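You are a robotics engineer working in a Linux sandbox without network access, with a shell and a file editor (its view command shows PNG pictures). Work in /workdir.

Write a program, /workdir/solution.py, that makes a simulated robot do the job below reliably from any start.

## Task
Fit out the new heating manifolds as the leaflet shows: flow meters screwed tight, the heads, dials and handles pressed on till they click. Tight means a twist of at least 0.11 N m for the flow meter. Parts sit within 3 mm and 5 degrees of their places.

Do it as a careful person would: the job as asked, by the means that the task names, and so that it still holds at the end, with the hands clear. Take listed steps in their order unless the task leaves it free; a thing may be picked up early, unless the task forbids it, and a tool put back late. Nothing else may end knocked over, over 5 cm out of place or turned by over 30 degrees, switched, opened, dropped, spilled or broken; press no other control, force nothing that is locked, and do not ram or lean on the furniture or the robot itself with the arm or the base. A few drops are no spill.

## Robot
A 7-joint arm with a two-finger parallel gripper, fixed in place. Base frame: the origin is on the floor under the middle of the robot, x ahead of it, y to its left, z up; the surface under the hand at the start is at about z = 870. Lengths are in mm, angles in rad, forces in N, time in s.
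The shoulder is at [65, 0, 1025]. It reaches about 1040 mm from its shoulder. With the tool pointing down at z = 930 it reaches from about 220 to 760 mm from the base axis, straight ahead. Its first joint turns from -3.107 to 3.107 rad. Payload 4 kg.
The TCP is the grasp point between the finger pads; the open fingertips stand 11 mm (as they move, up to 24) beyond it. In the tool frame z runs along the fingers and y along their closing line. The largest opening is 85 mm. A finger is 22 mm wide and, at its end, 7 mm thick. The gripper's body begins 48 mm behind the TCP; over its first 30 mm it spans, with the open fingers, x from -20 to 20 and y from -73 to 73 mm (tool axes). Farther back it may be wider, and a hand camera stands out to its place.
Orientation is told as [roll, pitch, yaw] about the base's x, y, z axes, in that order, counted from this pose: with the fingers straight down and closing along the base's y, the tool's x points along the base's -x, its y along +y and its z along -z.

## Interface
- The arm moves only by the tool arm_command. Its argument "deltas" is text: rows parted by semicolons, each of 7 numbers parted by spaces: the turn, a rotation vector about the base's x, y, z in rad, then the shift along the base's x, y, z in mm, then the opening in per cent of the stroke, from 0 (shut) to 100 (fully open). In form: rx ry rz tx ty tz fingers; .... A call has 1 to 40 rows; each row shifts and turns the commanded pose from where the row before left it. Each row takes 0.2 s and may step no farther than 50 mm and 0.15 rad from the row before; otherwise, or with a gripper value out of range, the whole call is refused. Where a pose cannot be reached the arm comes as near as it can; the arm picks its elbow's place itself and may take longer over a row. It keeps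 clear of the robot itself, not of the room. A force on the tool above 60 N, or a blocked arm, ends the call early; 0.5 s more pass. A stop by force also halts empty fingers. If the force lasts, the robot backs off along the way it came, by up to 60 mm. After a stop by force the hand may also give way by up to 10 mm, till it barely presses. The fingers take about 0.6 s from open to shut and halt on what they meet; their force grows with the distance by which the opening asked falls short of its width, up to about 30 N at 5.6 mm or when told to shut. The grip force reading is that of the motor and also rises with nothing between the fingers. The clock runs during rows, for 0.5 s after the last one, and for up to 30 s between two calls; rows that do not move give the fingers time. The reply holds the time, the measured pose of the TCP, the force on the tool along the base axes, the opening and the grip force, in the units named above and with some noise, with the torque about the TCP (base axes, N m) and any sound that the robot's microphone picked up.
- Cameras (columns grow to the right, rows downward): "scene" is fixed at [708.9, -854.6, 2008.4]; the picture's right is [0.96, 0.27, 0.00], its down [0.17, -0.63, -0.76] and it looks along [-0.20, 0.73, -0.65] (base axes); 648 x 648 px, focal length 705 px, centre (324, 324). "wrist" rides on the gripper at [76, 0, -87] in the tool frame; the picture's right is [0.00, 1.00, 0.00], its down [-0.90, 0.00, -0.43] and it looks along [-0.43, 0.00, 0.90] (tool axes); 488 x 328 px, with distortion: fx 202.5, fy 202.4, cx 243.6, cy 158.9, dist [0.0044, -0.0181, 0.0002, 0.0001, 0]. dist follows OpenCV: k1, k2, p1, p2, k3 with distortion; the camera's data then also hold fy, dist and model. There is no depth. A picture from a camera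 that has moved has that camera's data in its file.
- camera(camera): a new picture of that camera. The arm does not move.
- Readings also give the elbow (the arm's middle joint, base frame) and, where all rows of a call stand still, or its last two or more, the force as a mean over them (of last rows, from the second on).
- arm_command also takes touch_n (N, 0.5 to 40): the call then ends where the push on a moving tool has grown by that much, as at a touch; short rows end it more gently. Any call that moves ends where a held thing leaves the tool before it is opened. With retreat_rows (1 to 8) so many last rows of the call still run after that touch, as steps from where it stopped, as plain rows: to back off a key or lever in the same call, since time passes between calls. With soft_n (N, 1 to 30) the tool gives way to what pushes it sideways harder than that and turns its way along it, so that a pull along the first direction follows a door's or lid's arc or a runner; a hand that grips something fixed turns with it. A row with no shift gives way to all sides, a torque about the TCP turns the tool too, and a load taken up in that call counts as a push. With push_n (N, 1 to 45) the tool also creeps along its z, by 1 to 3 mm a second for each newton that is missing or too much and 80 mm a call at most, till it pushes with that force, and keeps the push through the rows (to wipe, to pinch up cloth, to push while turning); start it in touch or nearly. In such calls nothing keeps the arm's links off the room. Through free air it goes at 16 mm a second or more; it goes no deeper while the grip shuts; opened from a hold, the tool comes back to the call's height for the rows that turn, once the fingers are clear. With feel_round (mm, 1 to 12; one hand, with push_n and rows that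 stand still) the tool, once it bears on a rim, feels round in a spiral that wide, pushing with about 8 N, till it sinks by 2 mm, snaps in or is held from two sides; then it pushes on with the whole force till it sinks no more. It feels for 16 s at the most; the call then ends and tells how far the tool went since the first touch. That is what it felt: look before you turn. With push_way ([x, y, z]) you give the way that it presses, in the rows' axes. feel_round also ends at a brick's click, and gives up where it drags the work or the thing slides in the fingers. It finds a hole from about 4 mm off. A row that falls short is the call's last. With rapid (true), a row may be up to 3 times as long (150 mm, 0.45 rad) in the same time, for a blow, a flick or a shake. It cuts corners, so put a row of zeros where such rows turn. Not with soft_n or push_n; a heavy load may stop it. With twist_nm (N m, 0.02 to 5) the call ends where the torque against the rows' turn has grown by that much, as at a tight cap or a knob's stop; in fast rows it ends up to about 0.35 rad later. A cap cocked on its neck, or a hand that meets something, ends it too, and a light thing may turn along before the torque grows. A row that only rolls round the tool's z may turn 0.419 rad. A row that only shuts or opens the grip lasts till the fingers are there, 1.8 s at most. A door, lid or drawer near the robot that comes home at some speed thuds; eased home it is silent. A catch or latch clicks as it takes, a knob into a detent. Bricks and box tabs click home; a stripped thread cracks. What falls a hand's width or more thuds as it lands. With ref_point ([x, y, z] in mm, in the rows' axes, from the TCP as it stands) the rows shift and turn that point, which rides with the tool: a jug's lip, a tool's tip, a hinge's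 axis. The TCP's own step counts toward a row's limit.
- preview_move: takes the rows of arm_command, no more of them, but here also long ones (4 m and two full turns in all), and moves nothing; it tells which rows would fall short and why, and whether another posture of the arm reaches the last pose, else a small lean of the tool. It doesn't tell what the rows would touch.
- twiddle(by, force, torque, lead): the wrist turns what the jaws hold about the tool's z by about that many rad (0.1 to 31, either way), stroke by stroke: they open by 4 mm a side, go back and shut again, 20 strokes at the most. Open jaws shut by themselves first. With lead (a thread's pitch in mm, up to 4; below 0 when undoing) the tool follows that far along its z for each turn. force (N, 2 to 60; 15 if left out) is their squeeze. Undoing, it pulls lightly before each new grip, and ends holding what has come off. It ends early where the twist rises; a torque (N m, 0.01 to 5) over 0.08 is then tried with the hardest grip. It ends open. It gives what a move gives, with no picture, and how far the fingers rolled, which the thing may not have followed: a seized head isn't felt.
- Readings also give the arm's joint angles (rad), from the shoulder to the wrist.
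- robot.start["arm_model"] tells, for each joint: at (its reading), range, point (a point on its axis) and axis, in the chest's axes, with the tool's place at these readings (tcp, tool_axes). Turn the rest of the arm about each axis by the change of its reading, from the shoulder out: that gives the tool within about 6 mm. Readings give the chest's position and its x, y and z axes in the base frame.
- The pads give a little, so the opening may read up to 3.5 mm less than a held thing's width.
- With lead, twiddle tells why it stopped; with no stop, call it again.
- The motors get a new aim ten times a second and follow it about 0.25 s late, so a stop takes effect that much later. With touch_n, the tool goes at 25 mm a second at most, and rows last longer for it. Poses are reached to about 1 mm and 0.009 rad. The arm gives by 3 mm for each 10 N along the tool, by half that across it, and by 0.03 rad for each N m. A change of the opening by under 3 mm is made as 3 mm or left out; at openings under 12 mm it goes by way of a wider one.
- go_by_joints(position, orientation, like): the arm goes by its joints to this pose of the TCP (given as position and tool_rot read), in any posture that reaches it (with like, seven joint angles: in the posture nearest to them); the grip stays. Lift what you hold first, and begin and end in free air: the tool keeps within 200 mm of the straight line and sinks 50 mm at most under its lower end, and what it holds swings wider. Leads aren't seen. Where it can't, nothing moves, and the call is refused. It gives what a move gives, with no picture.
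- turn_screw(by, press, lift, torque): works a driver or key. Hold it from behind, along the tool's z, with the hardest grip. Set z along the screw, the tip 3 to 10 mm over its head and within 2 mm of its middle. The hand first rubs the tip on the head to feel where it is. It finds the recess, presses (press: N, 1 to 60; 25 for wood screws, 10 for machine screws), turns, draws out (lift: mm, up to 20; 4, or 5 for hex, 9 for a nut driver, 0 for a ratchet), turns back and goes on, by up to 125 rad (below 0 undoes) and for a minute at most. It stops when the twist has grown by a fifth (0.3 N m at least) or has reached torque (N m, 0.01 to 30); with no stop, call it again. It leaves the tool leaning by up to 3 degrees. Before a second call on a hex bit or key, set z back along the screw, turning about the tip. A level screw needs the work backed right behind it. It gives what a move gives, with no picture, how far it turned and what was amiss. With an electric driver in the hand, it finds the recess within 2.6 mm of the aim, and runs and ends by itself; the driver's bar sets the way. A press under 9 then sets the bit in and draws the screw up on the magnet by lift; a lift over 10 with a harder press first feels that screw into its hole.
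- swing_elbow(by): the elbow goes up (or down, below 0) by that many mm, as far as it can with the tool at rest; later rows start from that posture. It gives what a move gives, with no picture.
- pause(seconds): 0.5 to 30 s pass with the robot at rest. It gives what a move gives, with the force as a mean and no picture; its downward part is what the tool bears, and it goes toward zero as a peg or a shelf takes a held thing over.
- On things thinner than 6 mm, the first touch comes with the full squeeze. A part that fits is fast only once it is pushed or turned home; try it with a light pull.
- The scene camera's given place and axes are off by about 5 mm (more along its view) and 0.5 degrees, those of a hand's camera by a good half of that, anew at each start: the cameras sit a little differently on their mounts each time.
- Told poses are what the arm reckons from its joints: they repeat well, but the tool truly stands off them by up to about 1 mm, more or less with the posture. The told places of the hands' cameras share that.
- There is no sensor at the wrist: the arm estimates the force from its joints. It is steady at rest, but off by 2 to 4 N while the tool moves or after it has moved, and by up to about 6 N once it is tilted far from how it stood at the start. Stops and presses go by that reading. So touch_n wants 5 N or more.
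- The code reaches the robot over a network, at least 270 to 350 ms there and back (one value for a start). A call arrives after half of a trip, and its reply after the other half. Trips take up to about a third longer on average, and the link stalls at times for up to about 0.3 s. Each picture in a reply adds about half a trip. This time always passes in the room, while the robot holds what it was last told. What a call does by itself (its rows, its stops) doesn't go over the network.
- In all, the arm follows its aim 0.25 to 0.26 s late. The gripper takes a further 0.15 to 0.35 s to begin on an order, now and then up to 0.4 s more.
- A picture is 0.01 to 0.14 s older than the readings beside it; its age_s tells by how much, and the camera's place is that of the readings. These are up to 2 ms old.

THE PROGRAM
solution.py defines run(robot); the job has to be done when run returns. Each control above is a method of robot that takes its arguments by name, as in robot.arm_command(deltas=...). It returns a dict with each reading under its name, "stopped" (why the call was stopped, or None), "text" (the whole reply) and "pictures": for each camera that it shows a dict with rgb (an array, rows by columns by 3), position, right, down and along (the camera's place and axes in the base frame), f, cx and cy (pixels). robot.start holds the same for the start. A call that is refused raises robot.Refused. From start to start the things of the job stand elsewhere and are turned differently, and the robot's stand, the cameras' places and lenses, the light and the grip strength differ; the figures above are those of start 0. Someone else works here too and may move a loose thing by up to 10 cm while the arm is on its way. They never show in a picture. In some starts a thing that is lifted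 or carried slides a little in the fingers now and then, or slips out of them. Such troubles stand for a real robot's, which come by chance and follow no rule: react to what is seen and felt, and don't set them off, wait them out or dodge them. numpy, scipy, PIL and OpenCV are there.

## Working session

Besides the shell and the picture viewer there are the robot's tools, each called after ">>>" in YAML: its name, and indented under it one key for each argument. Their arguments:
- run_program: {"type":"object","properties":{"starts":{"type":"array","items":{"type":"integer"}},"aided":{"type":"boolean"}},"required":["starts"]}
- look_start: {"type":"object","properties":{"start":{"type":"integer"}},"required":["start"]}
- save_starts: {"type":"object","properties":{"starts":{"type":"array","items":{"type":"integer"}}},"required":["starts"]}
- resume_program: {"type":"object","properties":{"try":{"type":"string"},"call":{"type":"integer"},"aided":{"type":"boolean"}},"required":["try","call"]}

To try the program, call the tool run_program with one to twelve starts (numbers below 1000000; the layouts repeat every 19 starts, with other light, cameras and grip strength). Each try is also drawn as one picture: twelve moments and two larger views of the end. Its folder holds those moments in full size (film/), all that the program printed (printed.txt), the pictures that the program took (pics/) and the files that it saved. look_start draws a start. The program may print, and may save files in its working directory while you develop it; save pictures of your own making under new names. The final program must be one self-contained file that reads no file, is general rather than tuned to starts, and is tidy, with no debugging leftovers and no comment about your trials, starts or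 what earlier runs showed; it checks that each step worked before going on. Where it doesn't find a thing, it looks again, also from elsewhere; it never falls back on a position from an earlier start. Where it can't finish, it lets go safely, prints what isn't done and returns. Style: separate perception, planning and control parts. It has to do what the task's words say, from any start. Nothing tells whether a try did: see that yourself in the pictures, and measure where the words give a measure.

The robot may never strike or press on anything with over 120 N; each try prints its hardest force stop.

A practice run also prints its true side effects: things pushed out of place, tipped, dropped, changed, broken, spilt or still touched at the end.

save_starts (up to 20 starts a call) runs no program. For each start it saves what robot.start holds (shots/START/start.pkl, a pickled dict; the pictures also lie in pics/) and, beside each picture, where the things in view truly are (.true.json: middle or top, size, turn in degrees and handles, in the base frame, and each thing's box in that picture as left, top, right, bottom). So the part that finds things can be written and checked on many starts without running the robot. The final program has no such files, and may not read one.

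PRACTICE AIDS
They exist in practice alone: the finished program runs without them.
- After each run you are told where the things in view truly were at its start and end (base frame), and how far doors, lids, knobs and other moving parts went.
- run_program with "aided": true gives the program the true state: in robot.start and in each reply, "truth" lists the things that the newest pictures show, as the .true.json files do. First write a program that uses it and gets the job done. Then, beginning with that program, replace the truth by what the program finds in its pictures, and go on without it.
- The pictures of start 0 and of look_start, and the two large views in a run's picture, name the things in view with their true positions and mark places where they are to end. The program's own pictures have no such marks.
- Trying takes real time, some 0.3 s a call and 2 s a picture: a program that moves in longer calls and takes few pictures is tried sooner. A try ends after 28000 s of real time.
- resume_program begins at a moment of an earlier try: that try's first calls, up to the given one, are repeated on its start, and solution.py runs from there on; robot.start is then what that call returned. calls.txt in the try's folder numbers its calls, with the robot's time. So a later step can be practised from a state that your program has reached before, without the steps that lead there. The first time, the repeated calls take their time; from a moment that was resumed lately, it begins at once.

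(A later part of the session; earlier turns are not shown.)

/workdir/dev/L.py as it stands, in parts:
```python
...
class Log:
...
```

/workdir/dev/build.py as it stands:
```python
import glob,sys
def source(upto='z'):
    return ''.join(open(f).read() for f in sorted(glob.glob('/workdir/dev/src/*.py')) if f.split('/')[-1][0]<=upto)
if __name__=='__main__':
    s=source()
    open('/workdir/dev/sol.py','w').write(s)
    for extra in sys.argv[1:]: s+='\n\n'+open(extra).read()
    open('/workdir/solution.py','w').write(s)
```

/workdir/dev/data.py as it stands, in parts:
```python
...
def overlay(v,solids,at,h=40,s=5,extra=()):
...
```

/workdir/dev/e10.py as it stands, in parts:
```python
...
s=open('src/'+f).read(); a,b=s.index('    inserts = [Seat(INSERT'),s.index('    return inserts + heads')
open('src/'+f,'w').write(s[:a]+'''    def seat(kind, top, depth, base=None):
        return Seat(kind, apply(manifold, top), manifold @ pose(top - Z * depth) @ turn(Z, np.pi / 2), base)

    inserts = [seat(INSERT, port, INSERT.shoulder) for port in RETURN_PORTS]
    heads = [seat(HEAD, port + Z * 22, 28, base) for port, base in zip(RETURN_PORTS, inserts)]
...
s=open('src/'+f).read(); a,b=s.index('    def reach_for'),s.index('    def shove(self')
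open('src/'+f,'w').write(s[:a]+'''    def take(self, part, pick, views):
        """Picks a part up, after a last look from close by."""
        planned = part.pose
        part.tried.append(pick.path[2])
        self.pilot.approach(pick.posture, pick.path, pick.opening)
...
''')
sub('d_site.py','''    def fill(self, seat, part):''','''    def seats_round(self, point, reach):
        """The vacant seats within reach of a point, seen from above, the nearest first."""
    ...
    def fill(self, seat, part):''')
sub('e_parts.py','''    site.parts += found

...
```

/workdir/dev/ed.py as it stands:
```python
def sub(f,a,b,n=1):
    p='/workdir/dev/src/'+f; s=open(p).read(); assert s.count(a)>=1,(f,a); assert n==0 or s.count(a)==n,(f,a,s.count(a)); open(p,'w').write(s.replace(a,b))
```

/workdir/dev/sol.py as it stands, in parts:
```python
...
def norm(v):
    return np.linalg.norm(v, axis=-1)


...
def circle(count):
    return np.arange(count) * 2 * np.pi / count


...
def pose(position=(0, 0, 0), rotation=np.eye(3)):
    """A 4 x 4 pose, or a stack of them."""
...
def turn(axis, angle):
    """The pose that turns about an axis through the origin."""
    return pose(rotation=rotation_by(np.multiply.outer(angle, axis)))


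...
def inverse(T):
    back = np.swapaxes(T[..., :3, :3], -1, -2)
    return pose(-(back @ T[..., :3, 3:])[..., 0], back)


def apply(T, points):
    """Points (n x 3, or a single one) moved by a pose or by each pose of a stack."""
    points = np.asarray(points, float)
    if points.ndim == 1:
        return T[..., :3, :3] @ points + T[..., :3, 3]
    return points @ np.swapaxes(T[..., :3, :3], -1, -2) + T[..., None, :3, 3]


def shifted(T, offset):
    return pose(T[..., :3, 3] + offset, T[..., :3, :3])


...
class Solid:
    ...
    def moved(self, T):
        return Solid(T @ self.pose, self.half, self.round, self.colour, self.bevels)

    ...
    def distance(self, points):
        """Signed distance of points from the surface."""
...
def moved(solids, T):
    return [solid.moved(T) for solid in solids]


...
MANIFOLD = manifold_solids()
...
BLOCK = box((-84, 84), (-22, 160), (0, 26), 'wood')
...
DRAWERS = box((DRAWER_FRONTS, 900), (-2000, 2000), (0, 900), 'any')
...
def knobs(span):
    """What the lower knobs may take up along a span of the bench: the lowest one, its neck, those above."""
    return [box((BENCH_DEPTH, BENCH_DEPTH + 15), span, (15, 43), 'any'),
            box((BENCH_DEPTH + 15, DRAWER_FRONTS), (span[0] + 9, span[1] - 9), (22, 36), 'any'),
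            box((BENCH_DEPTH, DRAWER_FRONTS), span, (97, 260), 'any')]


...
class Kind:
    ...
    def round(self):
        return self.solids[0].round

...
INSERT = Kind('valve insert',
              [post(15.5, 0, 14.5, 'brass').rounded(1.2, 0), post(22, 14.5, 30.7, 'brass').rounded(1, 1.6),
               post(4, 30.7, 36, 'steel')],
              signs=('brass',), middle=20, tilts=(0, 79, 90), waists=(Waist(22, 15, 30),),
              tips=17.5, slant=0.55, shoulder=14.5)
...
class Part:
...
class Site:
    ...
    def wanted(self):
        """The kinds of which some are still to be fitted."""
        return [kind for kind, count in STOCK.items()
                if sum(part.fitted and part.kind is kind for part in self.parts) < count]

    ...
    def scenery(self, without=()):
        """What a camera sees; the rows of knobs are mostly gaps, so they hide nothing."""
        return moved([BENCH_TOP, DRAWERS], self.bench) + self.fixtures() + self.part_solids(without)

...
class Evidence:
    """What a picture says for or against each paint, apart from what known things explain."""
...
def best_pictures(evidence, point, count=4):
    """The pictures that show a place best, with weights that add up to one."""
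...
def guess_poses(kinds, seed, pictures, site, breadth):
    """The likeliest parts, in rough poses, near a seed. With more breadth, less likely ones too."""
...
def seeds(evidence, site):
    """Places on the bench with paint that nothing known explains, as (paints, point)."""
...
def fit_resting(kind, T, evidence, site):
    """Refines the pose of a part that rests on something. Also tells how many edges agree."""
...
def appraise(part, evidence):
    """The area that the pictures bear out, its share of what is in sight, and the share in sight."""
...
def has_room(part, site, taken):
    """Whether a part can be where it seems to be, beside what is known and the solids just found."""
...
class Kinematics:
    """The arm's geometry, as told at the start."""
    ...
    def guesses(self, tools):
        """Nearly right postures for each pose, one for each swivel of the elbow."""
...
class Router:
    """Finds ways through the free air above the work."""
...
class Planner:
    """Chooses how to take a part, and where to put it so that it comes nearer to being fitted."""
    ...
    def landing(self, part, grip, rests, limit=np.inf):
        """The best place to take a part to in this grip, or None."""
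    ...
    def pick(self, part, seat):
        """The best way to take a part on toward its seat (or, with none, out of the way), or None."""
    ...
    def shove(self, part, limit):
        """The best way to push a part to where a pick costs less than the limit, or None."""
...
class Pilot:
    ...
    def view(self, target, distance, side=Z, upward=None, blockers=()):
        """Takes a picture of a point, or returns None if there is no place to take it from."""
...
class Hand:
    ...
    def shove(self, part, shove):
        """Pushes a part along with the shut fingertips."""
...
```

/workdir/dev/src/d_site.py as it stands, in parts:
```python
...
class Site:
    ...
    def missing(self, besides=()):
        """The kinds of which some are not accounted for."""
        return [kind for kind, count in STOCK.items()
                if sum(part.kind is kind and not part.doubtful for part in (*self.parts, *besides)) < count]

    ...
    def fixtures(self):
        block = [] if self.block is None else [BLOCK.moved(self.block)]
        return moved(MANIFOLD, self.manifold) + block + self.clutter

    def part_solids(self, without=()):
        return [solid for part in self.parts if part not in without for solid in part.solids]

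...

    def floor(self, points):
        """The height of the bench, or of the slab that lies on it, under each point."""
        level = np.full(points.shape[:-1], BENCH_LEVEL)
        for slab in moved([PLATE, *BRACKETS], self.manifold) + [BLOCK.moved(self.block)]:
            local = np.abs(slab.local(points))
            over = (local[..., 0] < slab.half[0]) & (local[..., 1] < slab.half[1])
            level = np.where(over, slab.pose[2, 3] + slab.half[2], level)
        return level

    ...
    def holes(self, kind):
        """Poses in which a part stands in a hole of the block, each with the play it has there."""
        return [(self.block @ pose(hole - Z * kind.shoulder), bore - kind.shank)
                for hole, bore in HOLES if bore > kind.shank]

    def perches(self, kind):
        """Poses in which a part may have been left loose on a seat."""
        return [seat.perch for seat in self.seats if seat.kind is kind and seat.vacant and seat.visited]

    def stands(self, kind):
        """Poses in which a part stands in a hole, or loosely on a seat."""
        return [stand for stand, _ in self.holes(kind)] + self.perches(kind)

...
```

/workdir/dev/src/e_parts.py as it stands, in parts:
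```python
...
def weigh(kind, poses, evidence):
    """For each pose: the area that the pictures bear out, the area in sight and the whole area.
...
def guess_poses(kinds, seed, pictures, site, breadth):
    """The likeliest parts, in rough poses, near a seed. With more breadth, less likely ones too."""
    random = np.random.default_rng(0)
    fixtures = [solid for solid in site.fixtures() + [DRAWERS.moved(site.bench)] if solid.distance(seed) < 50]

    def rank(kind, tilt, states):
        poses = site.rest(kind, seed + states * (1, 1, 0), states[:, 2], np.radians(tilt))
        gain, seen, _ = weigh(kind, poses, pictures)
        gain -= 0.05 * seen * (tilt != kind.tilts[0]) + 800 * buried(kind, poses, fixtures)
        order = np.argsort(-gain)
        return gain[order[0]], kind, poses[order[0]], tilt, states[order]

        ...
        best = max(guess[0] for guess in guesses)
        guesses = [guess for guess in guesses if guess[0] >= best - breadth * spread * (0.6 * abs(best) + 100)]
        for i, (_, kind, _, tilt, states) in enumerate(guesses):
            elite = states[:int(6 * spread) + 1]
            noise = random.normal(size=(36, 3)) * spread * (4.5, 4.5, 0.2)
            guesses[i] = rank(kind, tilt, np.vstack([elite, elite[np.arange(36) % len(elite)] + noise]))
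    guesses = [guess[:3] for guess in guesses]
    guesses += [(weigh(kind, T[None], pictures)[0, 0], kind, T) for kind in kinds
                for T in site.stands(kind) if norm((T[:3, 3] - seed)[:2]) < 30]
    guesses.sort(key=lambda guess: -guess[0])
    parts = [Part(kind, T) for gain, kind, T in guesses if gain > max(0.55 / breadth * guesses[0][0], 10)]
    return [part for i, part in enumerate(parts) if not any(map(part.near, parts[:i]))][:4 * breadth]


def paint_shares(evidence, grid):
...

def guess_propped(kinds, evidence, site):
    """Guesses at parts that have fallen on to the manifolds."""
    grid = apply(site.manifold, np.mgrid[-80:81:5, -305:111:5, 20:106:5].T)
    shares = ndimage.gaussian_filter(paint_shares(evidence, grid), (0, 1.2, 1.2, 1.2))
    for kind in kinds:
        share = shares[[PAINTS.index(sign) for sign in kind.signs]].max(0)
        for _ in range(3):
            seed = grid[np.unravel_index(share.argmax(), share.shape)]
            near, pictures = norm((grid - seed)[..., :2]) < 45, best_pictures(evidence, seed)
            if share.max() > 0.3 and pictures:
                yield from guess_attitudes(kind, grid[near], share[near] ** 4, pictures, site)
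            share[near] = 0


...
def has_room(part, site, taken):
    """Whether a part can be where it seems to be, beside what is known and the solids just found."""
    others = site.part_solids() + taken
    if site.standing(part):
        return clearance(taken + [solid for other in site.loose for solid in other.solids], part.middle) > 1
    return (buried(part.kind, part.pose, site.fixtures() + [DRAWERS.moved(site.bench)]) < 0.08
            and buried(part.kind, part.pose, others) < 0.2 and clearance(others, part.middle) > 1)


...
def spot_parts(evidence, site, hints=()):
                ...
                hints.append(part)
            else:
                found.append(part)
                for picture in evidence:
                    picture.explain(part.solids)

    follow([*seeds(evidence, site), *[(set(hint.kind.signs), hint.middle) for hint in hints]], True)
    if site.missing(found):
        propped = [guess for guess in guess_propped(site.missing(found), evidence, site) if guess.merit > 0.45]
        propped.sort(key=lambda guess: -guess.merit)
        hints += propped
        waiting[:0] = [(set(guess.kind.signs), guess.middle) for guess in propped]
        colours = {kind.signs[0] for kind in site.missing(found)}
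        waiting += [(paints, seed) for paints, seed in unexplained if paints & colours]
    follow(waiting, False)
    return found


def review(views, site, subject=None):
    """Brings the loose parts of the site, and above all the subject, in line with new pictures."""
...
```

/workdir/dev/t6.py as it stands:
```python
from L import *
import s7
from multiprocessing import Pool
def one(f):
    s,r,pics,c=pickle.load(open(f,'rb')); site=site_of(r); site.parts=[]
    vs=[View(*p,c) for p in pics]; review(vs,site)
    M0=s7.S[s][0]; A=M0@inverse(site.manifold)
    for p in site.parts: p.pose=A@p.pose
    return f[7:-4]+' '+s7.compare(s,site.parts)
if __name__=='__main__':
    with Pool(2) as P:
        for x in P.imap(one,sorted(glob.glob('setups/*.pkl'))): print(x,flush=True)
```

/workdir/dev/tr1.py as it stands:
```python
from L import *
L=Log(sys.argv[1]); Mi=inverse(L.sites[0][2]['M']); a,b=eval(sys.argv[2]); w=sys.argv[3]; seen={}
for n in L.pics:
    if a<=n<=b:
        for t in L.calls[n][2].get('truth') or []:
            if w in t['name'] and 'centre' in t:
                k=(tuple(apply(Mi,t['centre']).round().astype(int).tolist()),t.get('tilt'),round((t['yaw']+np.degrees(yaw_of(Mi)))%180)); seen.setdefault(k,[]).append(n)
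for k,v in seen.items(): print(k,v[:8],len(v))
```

```bash
cd /workdir/dev; export OMP_NUM_THREADS=1; cat > y1.py <<'E'
from L import *
import sol
L=Log('32_11')
site=L.site(1142); Mi=inverse(site.manifold)
views=[L.view(n) for n in (1142,1145,1148,1150)]
ev=[Evidence(v,site.scenery()) for v in views]
paints,seed=next(seeds(ev,site))
pictures=best_pictures(ev,seed); kinds=[k for k in site.wanted() if paints&set(k.signs)]
ims=[]
for b in (1,3):
  for g in guess_poses(kinds,seed,pictures,site,b):
    part=Part(g.kind,*fit_resting(g.kind,g.pose,ev,site))
    print(b,g.kind.name,apply(Mi,part.middle).round(),round(np.degrees(part.tilt)),'merit %.2f'%part.merit,np.round(appraise(part,ev),2),has_room(part,site,[]))
    if part.kind.name=='red dial' and len(ims)<8: ims+=[overlay(v,part.solids,part.middle,40,4) for v in views]
cv2.imwrite('a.png',np.vstack([np.hstack(ims[i:i+4]) for i in range(0,len(ims),4)]))
E
python y1.py
```

```text
1 red dial [270.  60.  19.] 46 merit 0.88 [407.14   0.43   0.81] False
3 red dial [270.  60.  19.] 46 merit 0.88 [407.18   0.43   0.81] False
3 red dial [265.  69.  23.] 0 merit 0.31 [2.0116e+02 1.9000e-01 9.1000e-01] False
```

```bash
cd /workdir/dev; export OMP_NUM_THREADS=1; cat ed.py; python - <<'E'
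from ed import sub
sub('d_site.py','''    def part_solids(self, without=()):''','''    def confines(self):
        """What a part cannot be inside of. It may poke some way into a gap between the drawers."""
        return self.fixtures() + [DRAWERS.moved(self.bench @ pose(20 * X))]

    def part_solids(self, without=()):''',1)
sub('e_parts.py','''[solid for solid in site.fixtures() + [DRAWERS.moved(site.bench)] if solid.distance(seed) < 50]''','''[solid for solid in site.confines() if solid.distance(seed) < 50]''',1)
sub('e_parts.py','''site.fixtures() + [DRAWERS.moved(site.bench)]) < 0.08''','''site.confines()) < 0.08''',1)
E
python build.py rec.py; cat > y2.py <<'E'
from L import *
L=Log('32_11')
site=L.site(1142); Mi=inverse(site.manifold)
views=[L.view(n) for n in (1142,)]
review(views,site)
print([(p.kind.name,apply(Mi,p.middle).round().tolist(),round(np.degrees(p.tilt)),round(p.merit,2),(Mi@p.pose)[:3,2].round(2)) for p in site.loose])
part=[p for p in site.loose if 'dial' in p.kind.name][0]
kin=Kinematics(L.start); pl=Planner(kin,site,Router(kin,site)); seat=[s for s in site.seats if s.kind is part.kind][0]
t=time.time(); k=pl.pick(part,seat)
print(k and 'c%.1f w%.0f/%d sl%.0f z%s out%s -> %s'%(k.cost,k.grip.width,k.opening,np.degrees(k.grip.slant),(Mi@k.path[2])[:3,2].round(2),(Mi[:3,:3]@k.way_out).round(2),k.landing.manner),'%.1fs'%(time.time()-t))
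sh=pl.shove(part,np.inf); print(sh and (Mi[:3,:3]@sh.shift).round())
print([ (apply(Mi,s.moved(site.bench).pose[:3,3]).round().tolist(),s.half.tolist()) for s in site.knobs[::3]])
E
python y2.py
```

```text
def sub(f,a,b,n=1):
    p='/workdir/dev/src/'+f; s=open(p).read(); assert s.count(a)>=1,(f,a); assert n==0 or s.count(a)==n,(f,a,s.count(a)); open(p,'w').write(s.replace(a,b))
[('blue handle', [-5.0, -629.0, 7.0], 90, np.float64(0.93), array([-0.4 ,  0.92, -0.  ])), ('red handle', [-35.0, -508.0, 7.0], 90, np.float64(0.87), array([ 1., -0., -0.])), ('red dial', [270.0, 60.0, 19.0], 46, np.float64(0.9), array([-0.29,  0.66,  0.69]))]
c19.7 w41/58 sl51 z[ 0.87 -0.07 -0.48] out[-0.45  0.    0.89] -> flat 1.6s
None
[([251.0, -810.0, 28.0], [7.5, 90.0, 14.0]), ([251.0, -607.0, 28.0], [7.5, 17.0, 14.0]), ([251.0, -496.0, 28.0], [7.5, 4.0, 14.0]), ([251.0, -429.0, 28.0], [7.5, 19.0, 14.0]), ([251.0, -292.0, 28.0], [7.5, 18.0, 14.0]), ([251.0, -156.0, 28.0], [7.5, 18.0, 14.0]), ([251.0, -19.0, 28.0], [7.5, 17.0, 14.0]), ([251.0, 157.0, 28.0], [7.5, 17.0, 14.0]), ([251.0, 294.0, 28.0], [7.5, 18.0, 14.0]), ([251.0, 452.0, 28.0], [7.5, 50.0, 14.0]), ([251.0, 567.0, 28.0], [7.5, 17.0, 14.0])]
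```

```bash
cd /workdir/dev; export OMP_NUM_THREADS=1; grep -n "" ../runs/032_start2/trace.txt | awk -F'[: ]+' '$2>=320 && $2<=620' | grep -v "^.*TRUE" | cut -c1-170 | head -70; python tr1.py 32_2 "338,480" insert
```

```text
48:333 741s   TROUBLE in advance Slip the part slipped out of the fingers at [-77, 167, 97] ['take', 'grasp']
49:344 761s   ROUND valve insert LOST insert[-80,168,31] t0 m0.42
52:358 792s   TROUBLE in advance Slip the part slipped out of the fingers at [-84, 169, 81] ['take', 'grasp']
53:369 814s   ROUND valve insert LOST insert[-85,172,46] t0 m0.51
55:378 832s   TROUBLE in advance Trouble the valve insert is not where it was at [-83, 175, 112] ['take']
57:392 858s   TROUBLE in advance Trouble the valve insert is not where it was at [-85, 172, 112] ['take']
58:403 880s   ROUND valve insert LOST insert[-83,171,37] t90 m0.43; insert[-122,155,11] t90 m0.44; insert[220,203,11] t90 m0.36
59:408 892s   TROUBLE in advance Trouble the valve insert is not where it was at [-203, 190, 85] []
60:419 917s   ROUND valve insert LOST insert[220,203,11] t90 m0.36; insert[-117,172,11] t79 m0.38
61:425 930s   TROUBLE in advance Trouble the valve insert is not where it was at [136, 214, 132] []
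62:436 950s   ROUND valve insert LOST insert[-117,172,11] t79 m0.38; insert[-72,174,37] t90 m0.44; insert[225,200,11] t90 m0.38
63:445 965s SEARCH valve insert insert[-83,173,37] t90 m0.66
64:449 974s   TROUBLE in advance Trouble the valve insert is not where it was at [-158, 180, 124] []
65:459 998s   ROUND valve insert LOST insert[-85,173,46] t0 m0.58
67:468 1017s   TROUBLE in advance Trouble the valve insert is not where it was at [-86, 173, 112] ['take']
68:479 1039s   ROUND valve insert LOST insert[219,205,11] t79 m0.41; insert[-87,170,37] t90 m0.44; insert[-116,155,11] t90 m0.56
71:502 1094s   TROUBLE in advance Slip PRACTICE DROP at [193, 351, 80] ['carry', '_dropping_ferry']
75:522 1139s   lowered -0.2 
79:545 1187s   lowered 11.4 
80:547 1190s   press_on True 4.7 snap 
85:568 1235s   lowered 0.3 snap
89:593 1295s   lowered 5.5 
90:595 1298s   press_on True -1.1 snap 
((42, -182, 77), 0, 167) [338, 340, 342, 344, 346, 349, 354, 363] 50
((-81, 170, 37), 36, 66) [338, 340, 342, 344, 346, 349, 354] 7
((42, -132, 77), 0, 113) [338, 340, 342, 344, 346, 349, 354, 363] 50
((42, -82, 77), 0, 97) [338, 340, 342, 344, 346, 349, 354, 363] 50
((-81, 171, 36), 36, 54) [363, 365, 367, 369, 371, 373, 378, 382] 43
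```

```bash
cd /workdir/dev; export OMP_NUM_THREADS=1; python - <<'E'
from ed import sub
sub('e_parts.py','''def guess_propped(kinds, evidence, site):
    """Guesses at parts that have fallen on to the manifolds."""
    grid = apply(site.manifold, np.mgrid[-80:81:5, -305:111:5, 20:106:5].T)
    shares''','''def guess_propped(kinds, grid, evidence, site):
    """Guesses at parts that lie askew somewhere within a grid."""
    shares''',1)
sub('e_parts.py','''        propped = [guess for guess in guess_propped(site.missing(found), evidence, site) if guess.merit > 0.45]
''','''        propped = [guess for grid in site.rough_ground()
                   for guess in guess_propped(site.missing(found), grid, evidence, site) if guess.merit > 0.45]
''',1)
sub('d_site.py','''    def floor(self, points):''','''    def rough_ground(self):
        """Grids of points over the manifolds and over the block, where a fallen part may lie askew."""
        return [apply(self.manifold, np.mgrid[-80:81:5, -305:111:5, 20:106:5].T),
                apply(self.block, np.mgrid[-100:101:5, -40:176:5, 15:51:5].T)]

    def floor(self, points):''',1)
E
python build.py rec.py; cat > y3.py <<'E'
from L import *
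L=Log('32_2'); ims=[]
for ns in ((338,),(338,340),(338,340,342,344),(363,),(363,365,367,369),(397,399,401,403),(473,475,477,479)):
    ns=[n for n in ns if n in L.pics]
    if not ns: continue
    site=L.site(ns[0]); Mi=inverse(site.manifold)
    site.parts=[p for p in site.parts if p.fitted or p.kind is not INSERT]
    views=[L.view(n) for n in ns]; t=time.time()
    review(views,site)
    ps=[p for p in site.loose if p.kind is INSERT]
    print(ns,[(apply(Mi,p.middle).round().tolist(),round(np.degrees(p.tilt)),round(float(p.merit),2),(Mi@p.pose)[:3,2].round(2).tolist()) for p in ps],'%.1fs'%(time.time()-t))
    for p in ps[:1]: ims.append(overlay(views[-1],p.solids,p.middle,30,5))
while len(ims)%4: ims.append(ims[0]*0)
cv2.imwrite('a.png',np.vstack([np.hstack(ims[i:i+4]) for i in range(0,len(ims),4)]))
print([n for n in L.pics if 330<n<485])
E
python y3.py
```

```text
[338] [([-84.0, 169.0, 39.0], 150, 0.99, [-0.49, 0.06, -0.87])] 0.7s
[338, 340] [([-83.0, 169.0, 37.0], 157, 0.78, [0.38, -0.11, -0.92])] 1.3s
[338, 340, 342, 344] [([-83.0, 169.0, 36.0], 156, 0.7, [0.39, -0.09, -0.92])] 2.8s
[363] [([-84.0, 172.0, 42.0], 158, 0.96, [-0.33, 0.19, -0.93])] 0.8s
[363, 365, 367, 369] [([-83.0, 172.0, 38.0], 155, 0.73, [0.35, -0.24, -0.91])] 2.6s
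[397, 399, 401, 403] [([-80.0, 170.0, 29.0], 2, 0.45, [-0.03, -0.01, 1.0]), ([220.0, 203.0, 11.0], 90, 0.36, [0.57, 0.82, 0.0])] 3.2s
[473, 475, 477, 479] [([-82.0, 171.0, 37.0], 154, 0.72, [0.36, -0.26, -0.9])] 3.2s
[338, 340, 342, 344, 346, 349, 354, 363, 365, 367, 369, 371, 373, 378, 382, 385, 392, 397, 399, 401, 403, 406, 408, 412, 415, 417, 419, 421, 425, 430, 432, 434, 436, 438, 440, 442, 445, 447, 449, 453, 455, 457, 459, 461, 463, 468, 473, 475, 477, 479, 482]
```

View /workdir/dev/a.png

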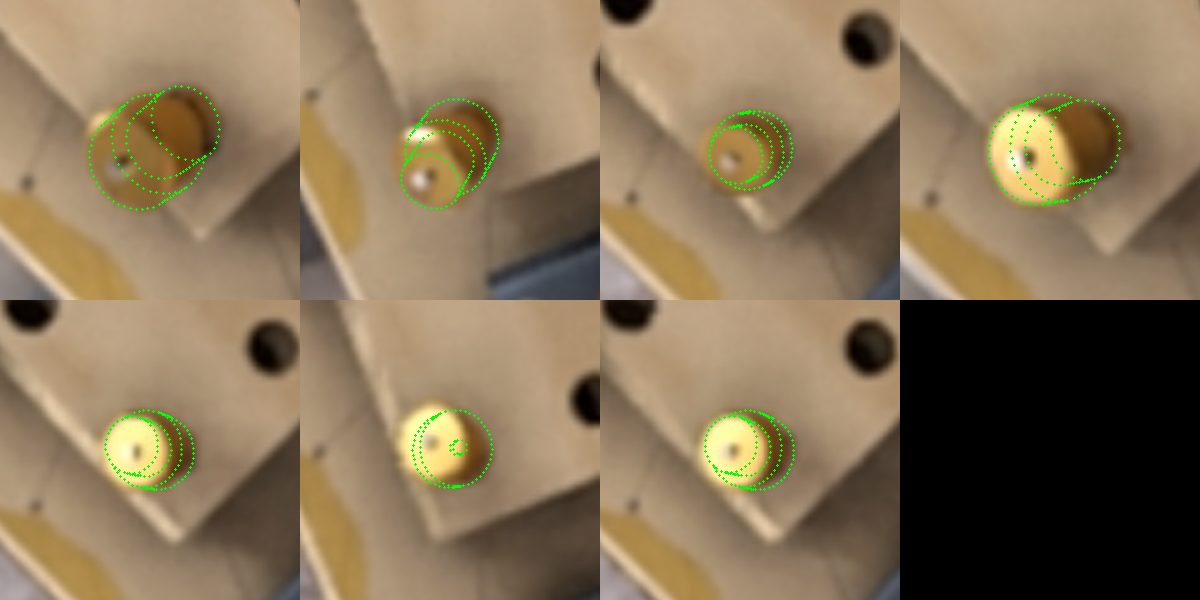

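```bash
cd /workdir/dev; export OMP_NUM_THREADS=1; python - <<'E'
from ed import sub
sub('e_parts.py','''def guess_propped(kinds, grid, evidence, site):
    """Guesses at parts that lie askew somewhere within a grid."""
    shares''','''def guess_propped(kinds, evidence, site):
    """Guesses at parts that have fallen on to the manifolds."""
    grid = apply(site.manifold, np.mgrid[-80:81:5, -305:111:5, 20:106:5].T)
    shares''',1)
sub('e_parts.py','''        propped = [guess for grid in site.rough_ground()
                   for guess in guess_propped(site.missing(found), grid, evidence, site) if guess.merit > 0.45]
''','''        propped = [guess for guess in guess_propped(site.missing(found), evidence, site) if guess.merit > 0.45]
''',1)
sub('d_site.py','''    def rough_ground(self):
        """Grids of points over the manifolds and over the block, where a fallen part may lie askew."""
        return [apply(self.manifold, np.mgrid[-80:81:5, -305:111:5, 20:106:5].T),
                apply(self.block, np.mgrid[-100:101:5, -40:176:5, 15:51:5].T)]

''','',1)
sub('d_site.py','''        """What a part cannot be inside of. It may poke some way into a gap between the drawers."""
        return self.fixtures() + [DRAWERS.moved(self.bench @ pose(20 * X))]
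''','''        """What a part cannot be inside of. It may poke into a hole of the block, or between the drawers."""
        return (moved(MANIFOLD, self.manifold) + self.clutter
                + [BLOCK.moved(self.block @ pose(-6 * Z)), DRAWERS.moved(self.bench @ pose(20 * X))])
''',1)
sub('d_site.py','''    def perches(self, kind):''','''    def cocked(self, kind, point):
        """For each hole near a point, the poses in which a part leans with the end of its shank in it."""
        leans = turn(Z, circle(16)) @ turn(X, 0.6) @ pose(-5 * Z)
        mouths = [shifted(stand, Z * kind.shoulder) for stand, _ in self.holes(kind)]
        return [mouth @ leans for mouth in mouths if norm((mouth[:3, 3] - point)[:2]) < 30]

    def perches(self, kind):''',1)
sub('e_parts.py','''                for T in site.stands(kind) if norm((T[:3, 3] - seed)[:2]) < 30]
''','''                for T in site.stands(kind) if norm((T[:3, 3] - seed)[:2]) < 30]
    for kind in kinds:
        for poses in site.cocked(kind, seed):
            gains = weigh(kind, poses, pictures)[0]
            guesses.append((gains.max(), kind, poses[gains.argmax()]))
''',1)
E
python build.py rec.py; python y3.py
```

```text
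[338] [([-84.0, 169.0, 38.0], 34, 0.88, [-0.55, 0.08, 0.83])] 0.4s
[338, 340] [([-84.0, 169.0, 38.0], 34, 0.85, [-0.56, 0.1, 0.82])] 0.8s
[338, 340, 342, 344] [([-84.0, 169.0, 39.0], 34, 0.78, [-0.56, 0.1, 0.83])] 1.8s
[363] [([-83.0, 172.0, 38.0], 34, 0.97, [-0.49, 0.27, 0.83])] 0.5s
[363, 365, 367, 369] [([-83.0, 172.0, 38.0], 34, 0.83, [-0.49, 0.27, 0.83])] 1.8s
[397, 399, 401, 403] [([-83.0, 172.0, 38.0], 35, 0.85, [-0.5, 0.27, 0.82])] 2.6s
[473, 475, 477, 479] [([-83.0, 172.0, 38.0], 34, 0.84, [-0.49, 0.26, 0.83])] 2.4s
[338, 340, 342, 344, 346, 349, 354, 363, 365, 367, 369, 371, 373, 378, 382, 385, 392, 397, 399, 401, 403, 406, 408, 412, 415, 417, 419, 421, 425, 430, 432, 434, 436, 438, 440, 442, 445, 447, 449, 453, 455, 457, 459, 461, 463, 468, 473, 475, 477, 479, 482]
```

```bash
cd /workdir/dev; export OMP_NUM_THREADS=1; (python t6.py > t6_after3.txt 2>&1 &) ; cat > y4.py <<'E'
from L import *
L=Log('32_2')
site=L.site(363); Mi=inverse(site.manifold)
site.parts=[p for p in site.parts if p.fitted or p.kind is not INSERT]
review([L.view(363)],site)
part=[p for p in site.loose if p.kind is INSERT][0]
kin=Kinematics(L.start); pl=Planner(kin,site,Router(kin,site)); seat=site.seats[3]
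t=time.time(); k=pl.pick(part,seat)
print(k and 'c%.1f w%.0f/%d sl%.0f z%s out%s -> %s'%(k.cost,k.grip.width,k.opening,np.degrees(k.grip.slant),(Mi@k.path[2])[:3,2].round(2),(Mi[:3,:3]@k.way_out).round(2),k.landing.manner),'%.1fs'%(time.time()-t))
E
python y4.py; sleep 240; diff t6_after2.txt t6_after3.txt | cut -c1-200 | head -40; tail -3 t6_after3.txt
```

```text
c1.9 w22/38 sl0 z[ 0.49 -0.27 -0.83] out[0. 0. 1.] -> fit 1.1s
022_71 med 0.7 minmerit 0.81 
022_74 med 1.3 minmerit 0.72 
022_88 med 1.7 minmerit 0.76 
```

```bash
cd /workdir/dev; wc -l t6_after2.txt t6_after3.txt; cp -r src src_w15a; python build.py rec.py
```

```text
  44 t6_after2.txt
  44 t6_after3.txt
  88 total
```

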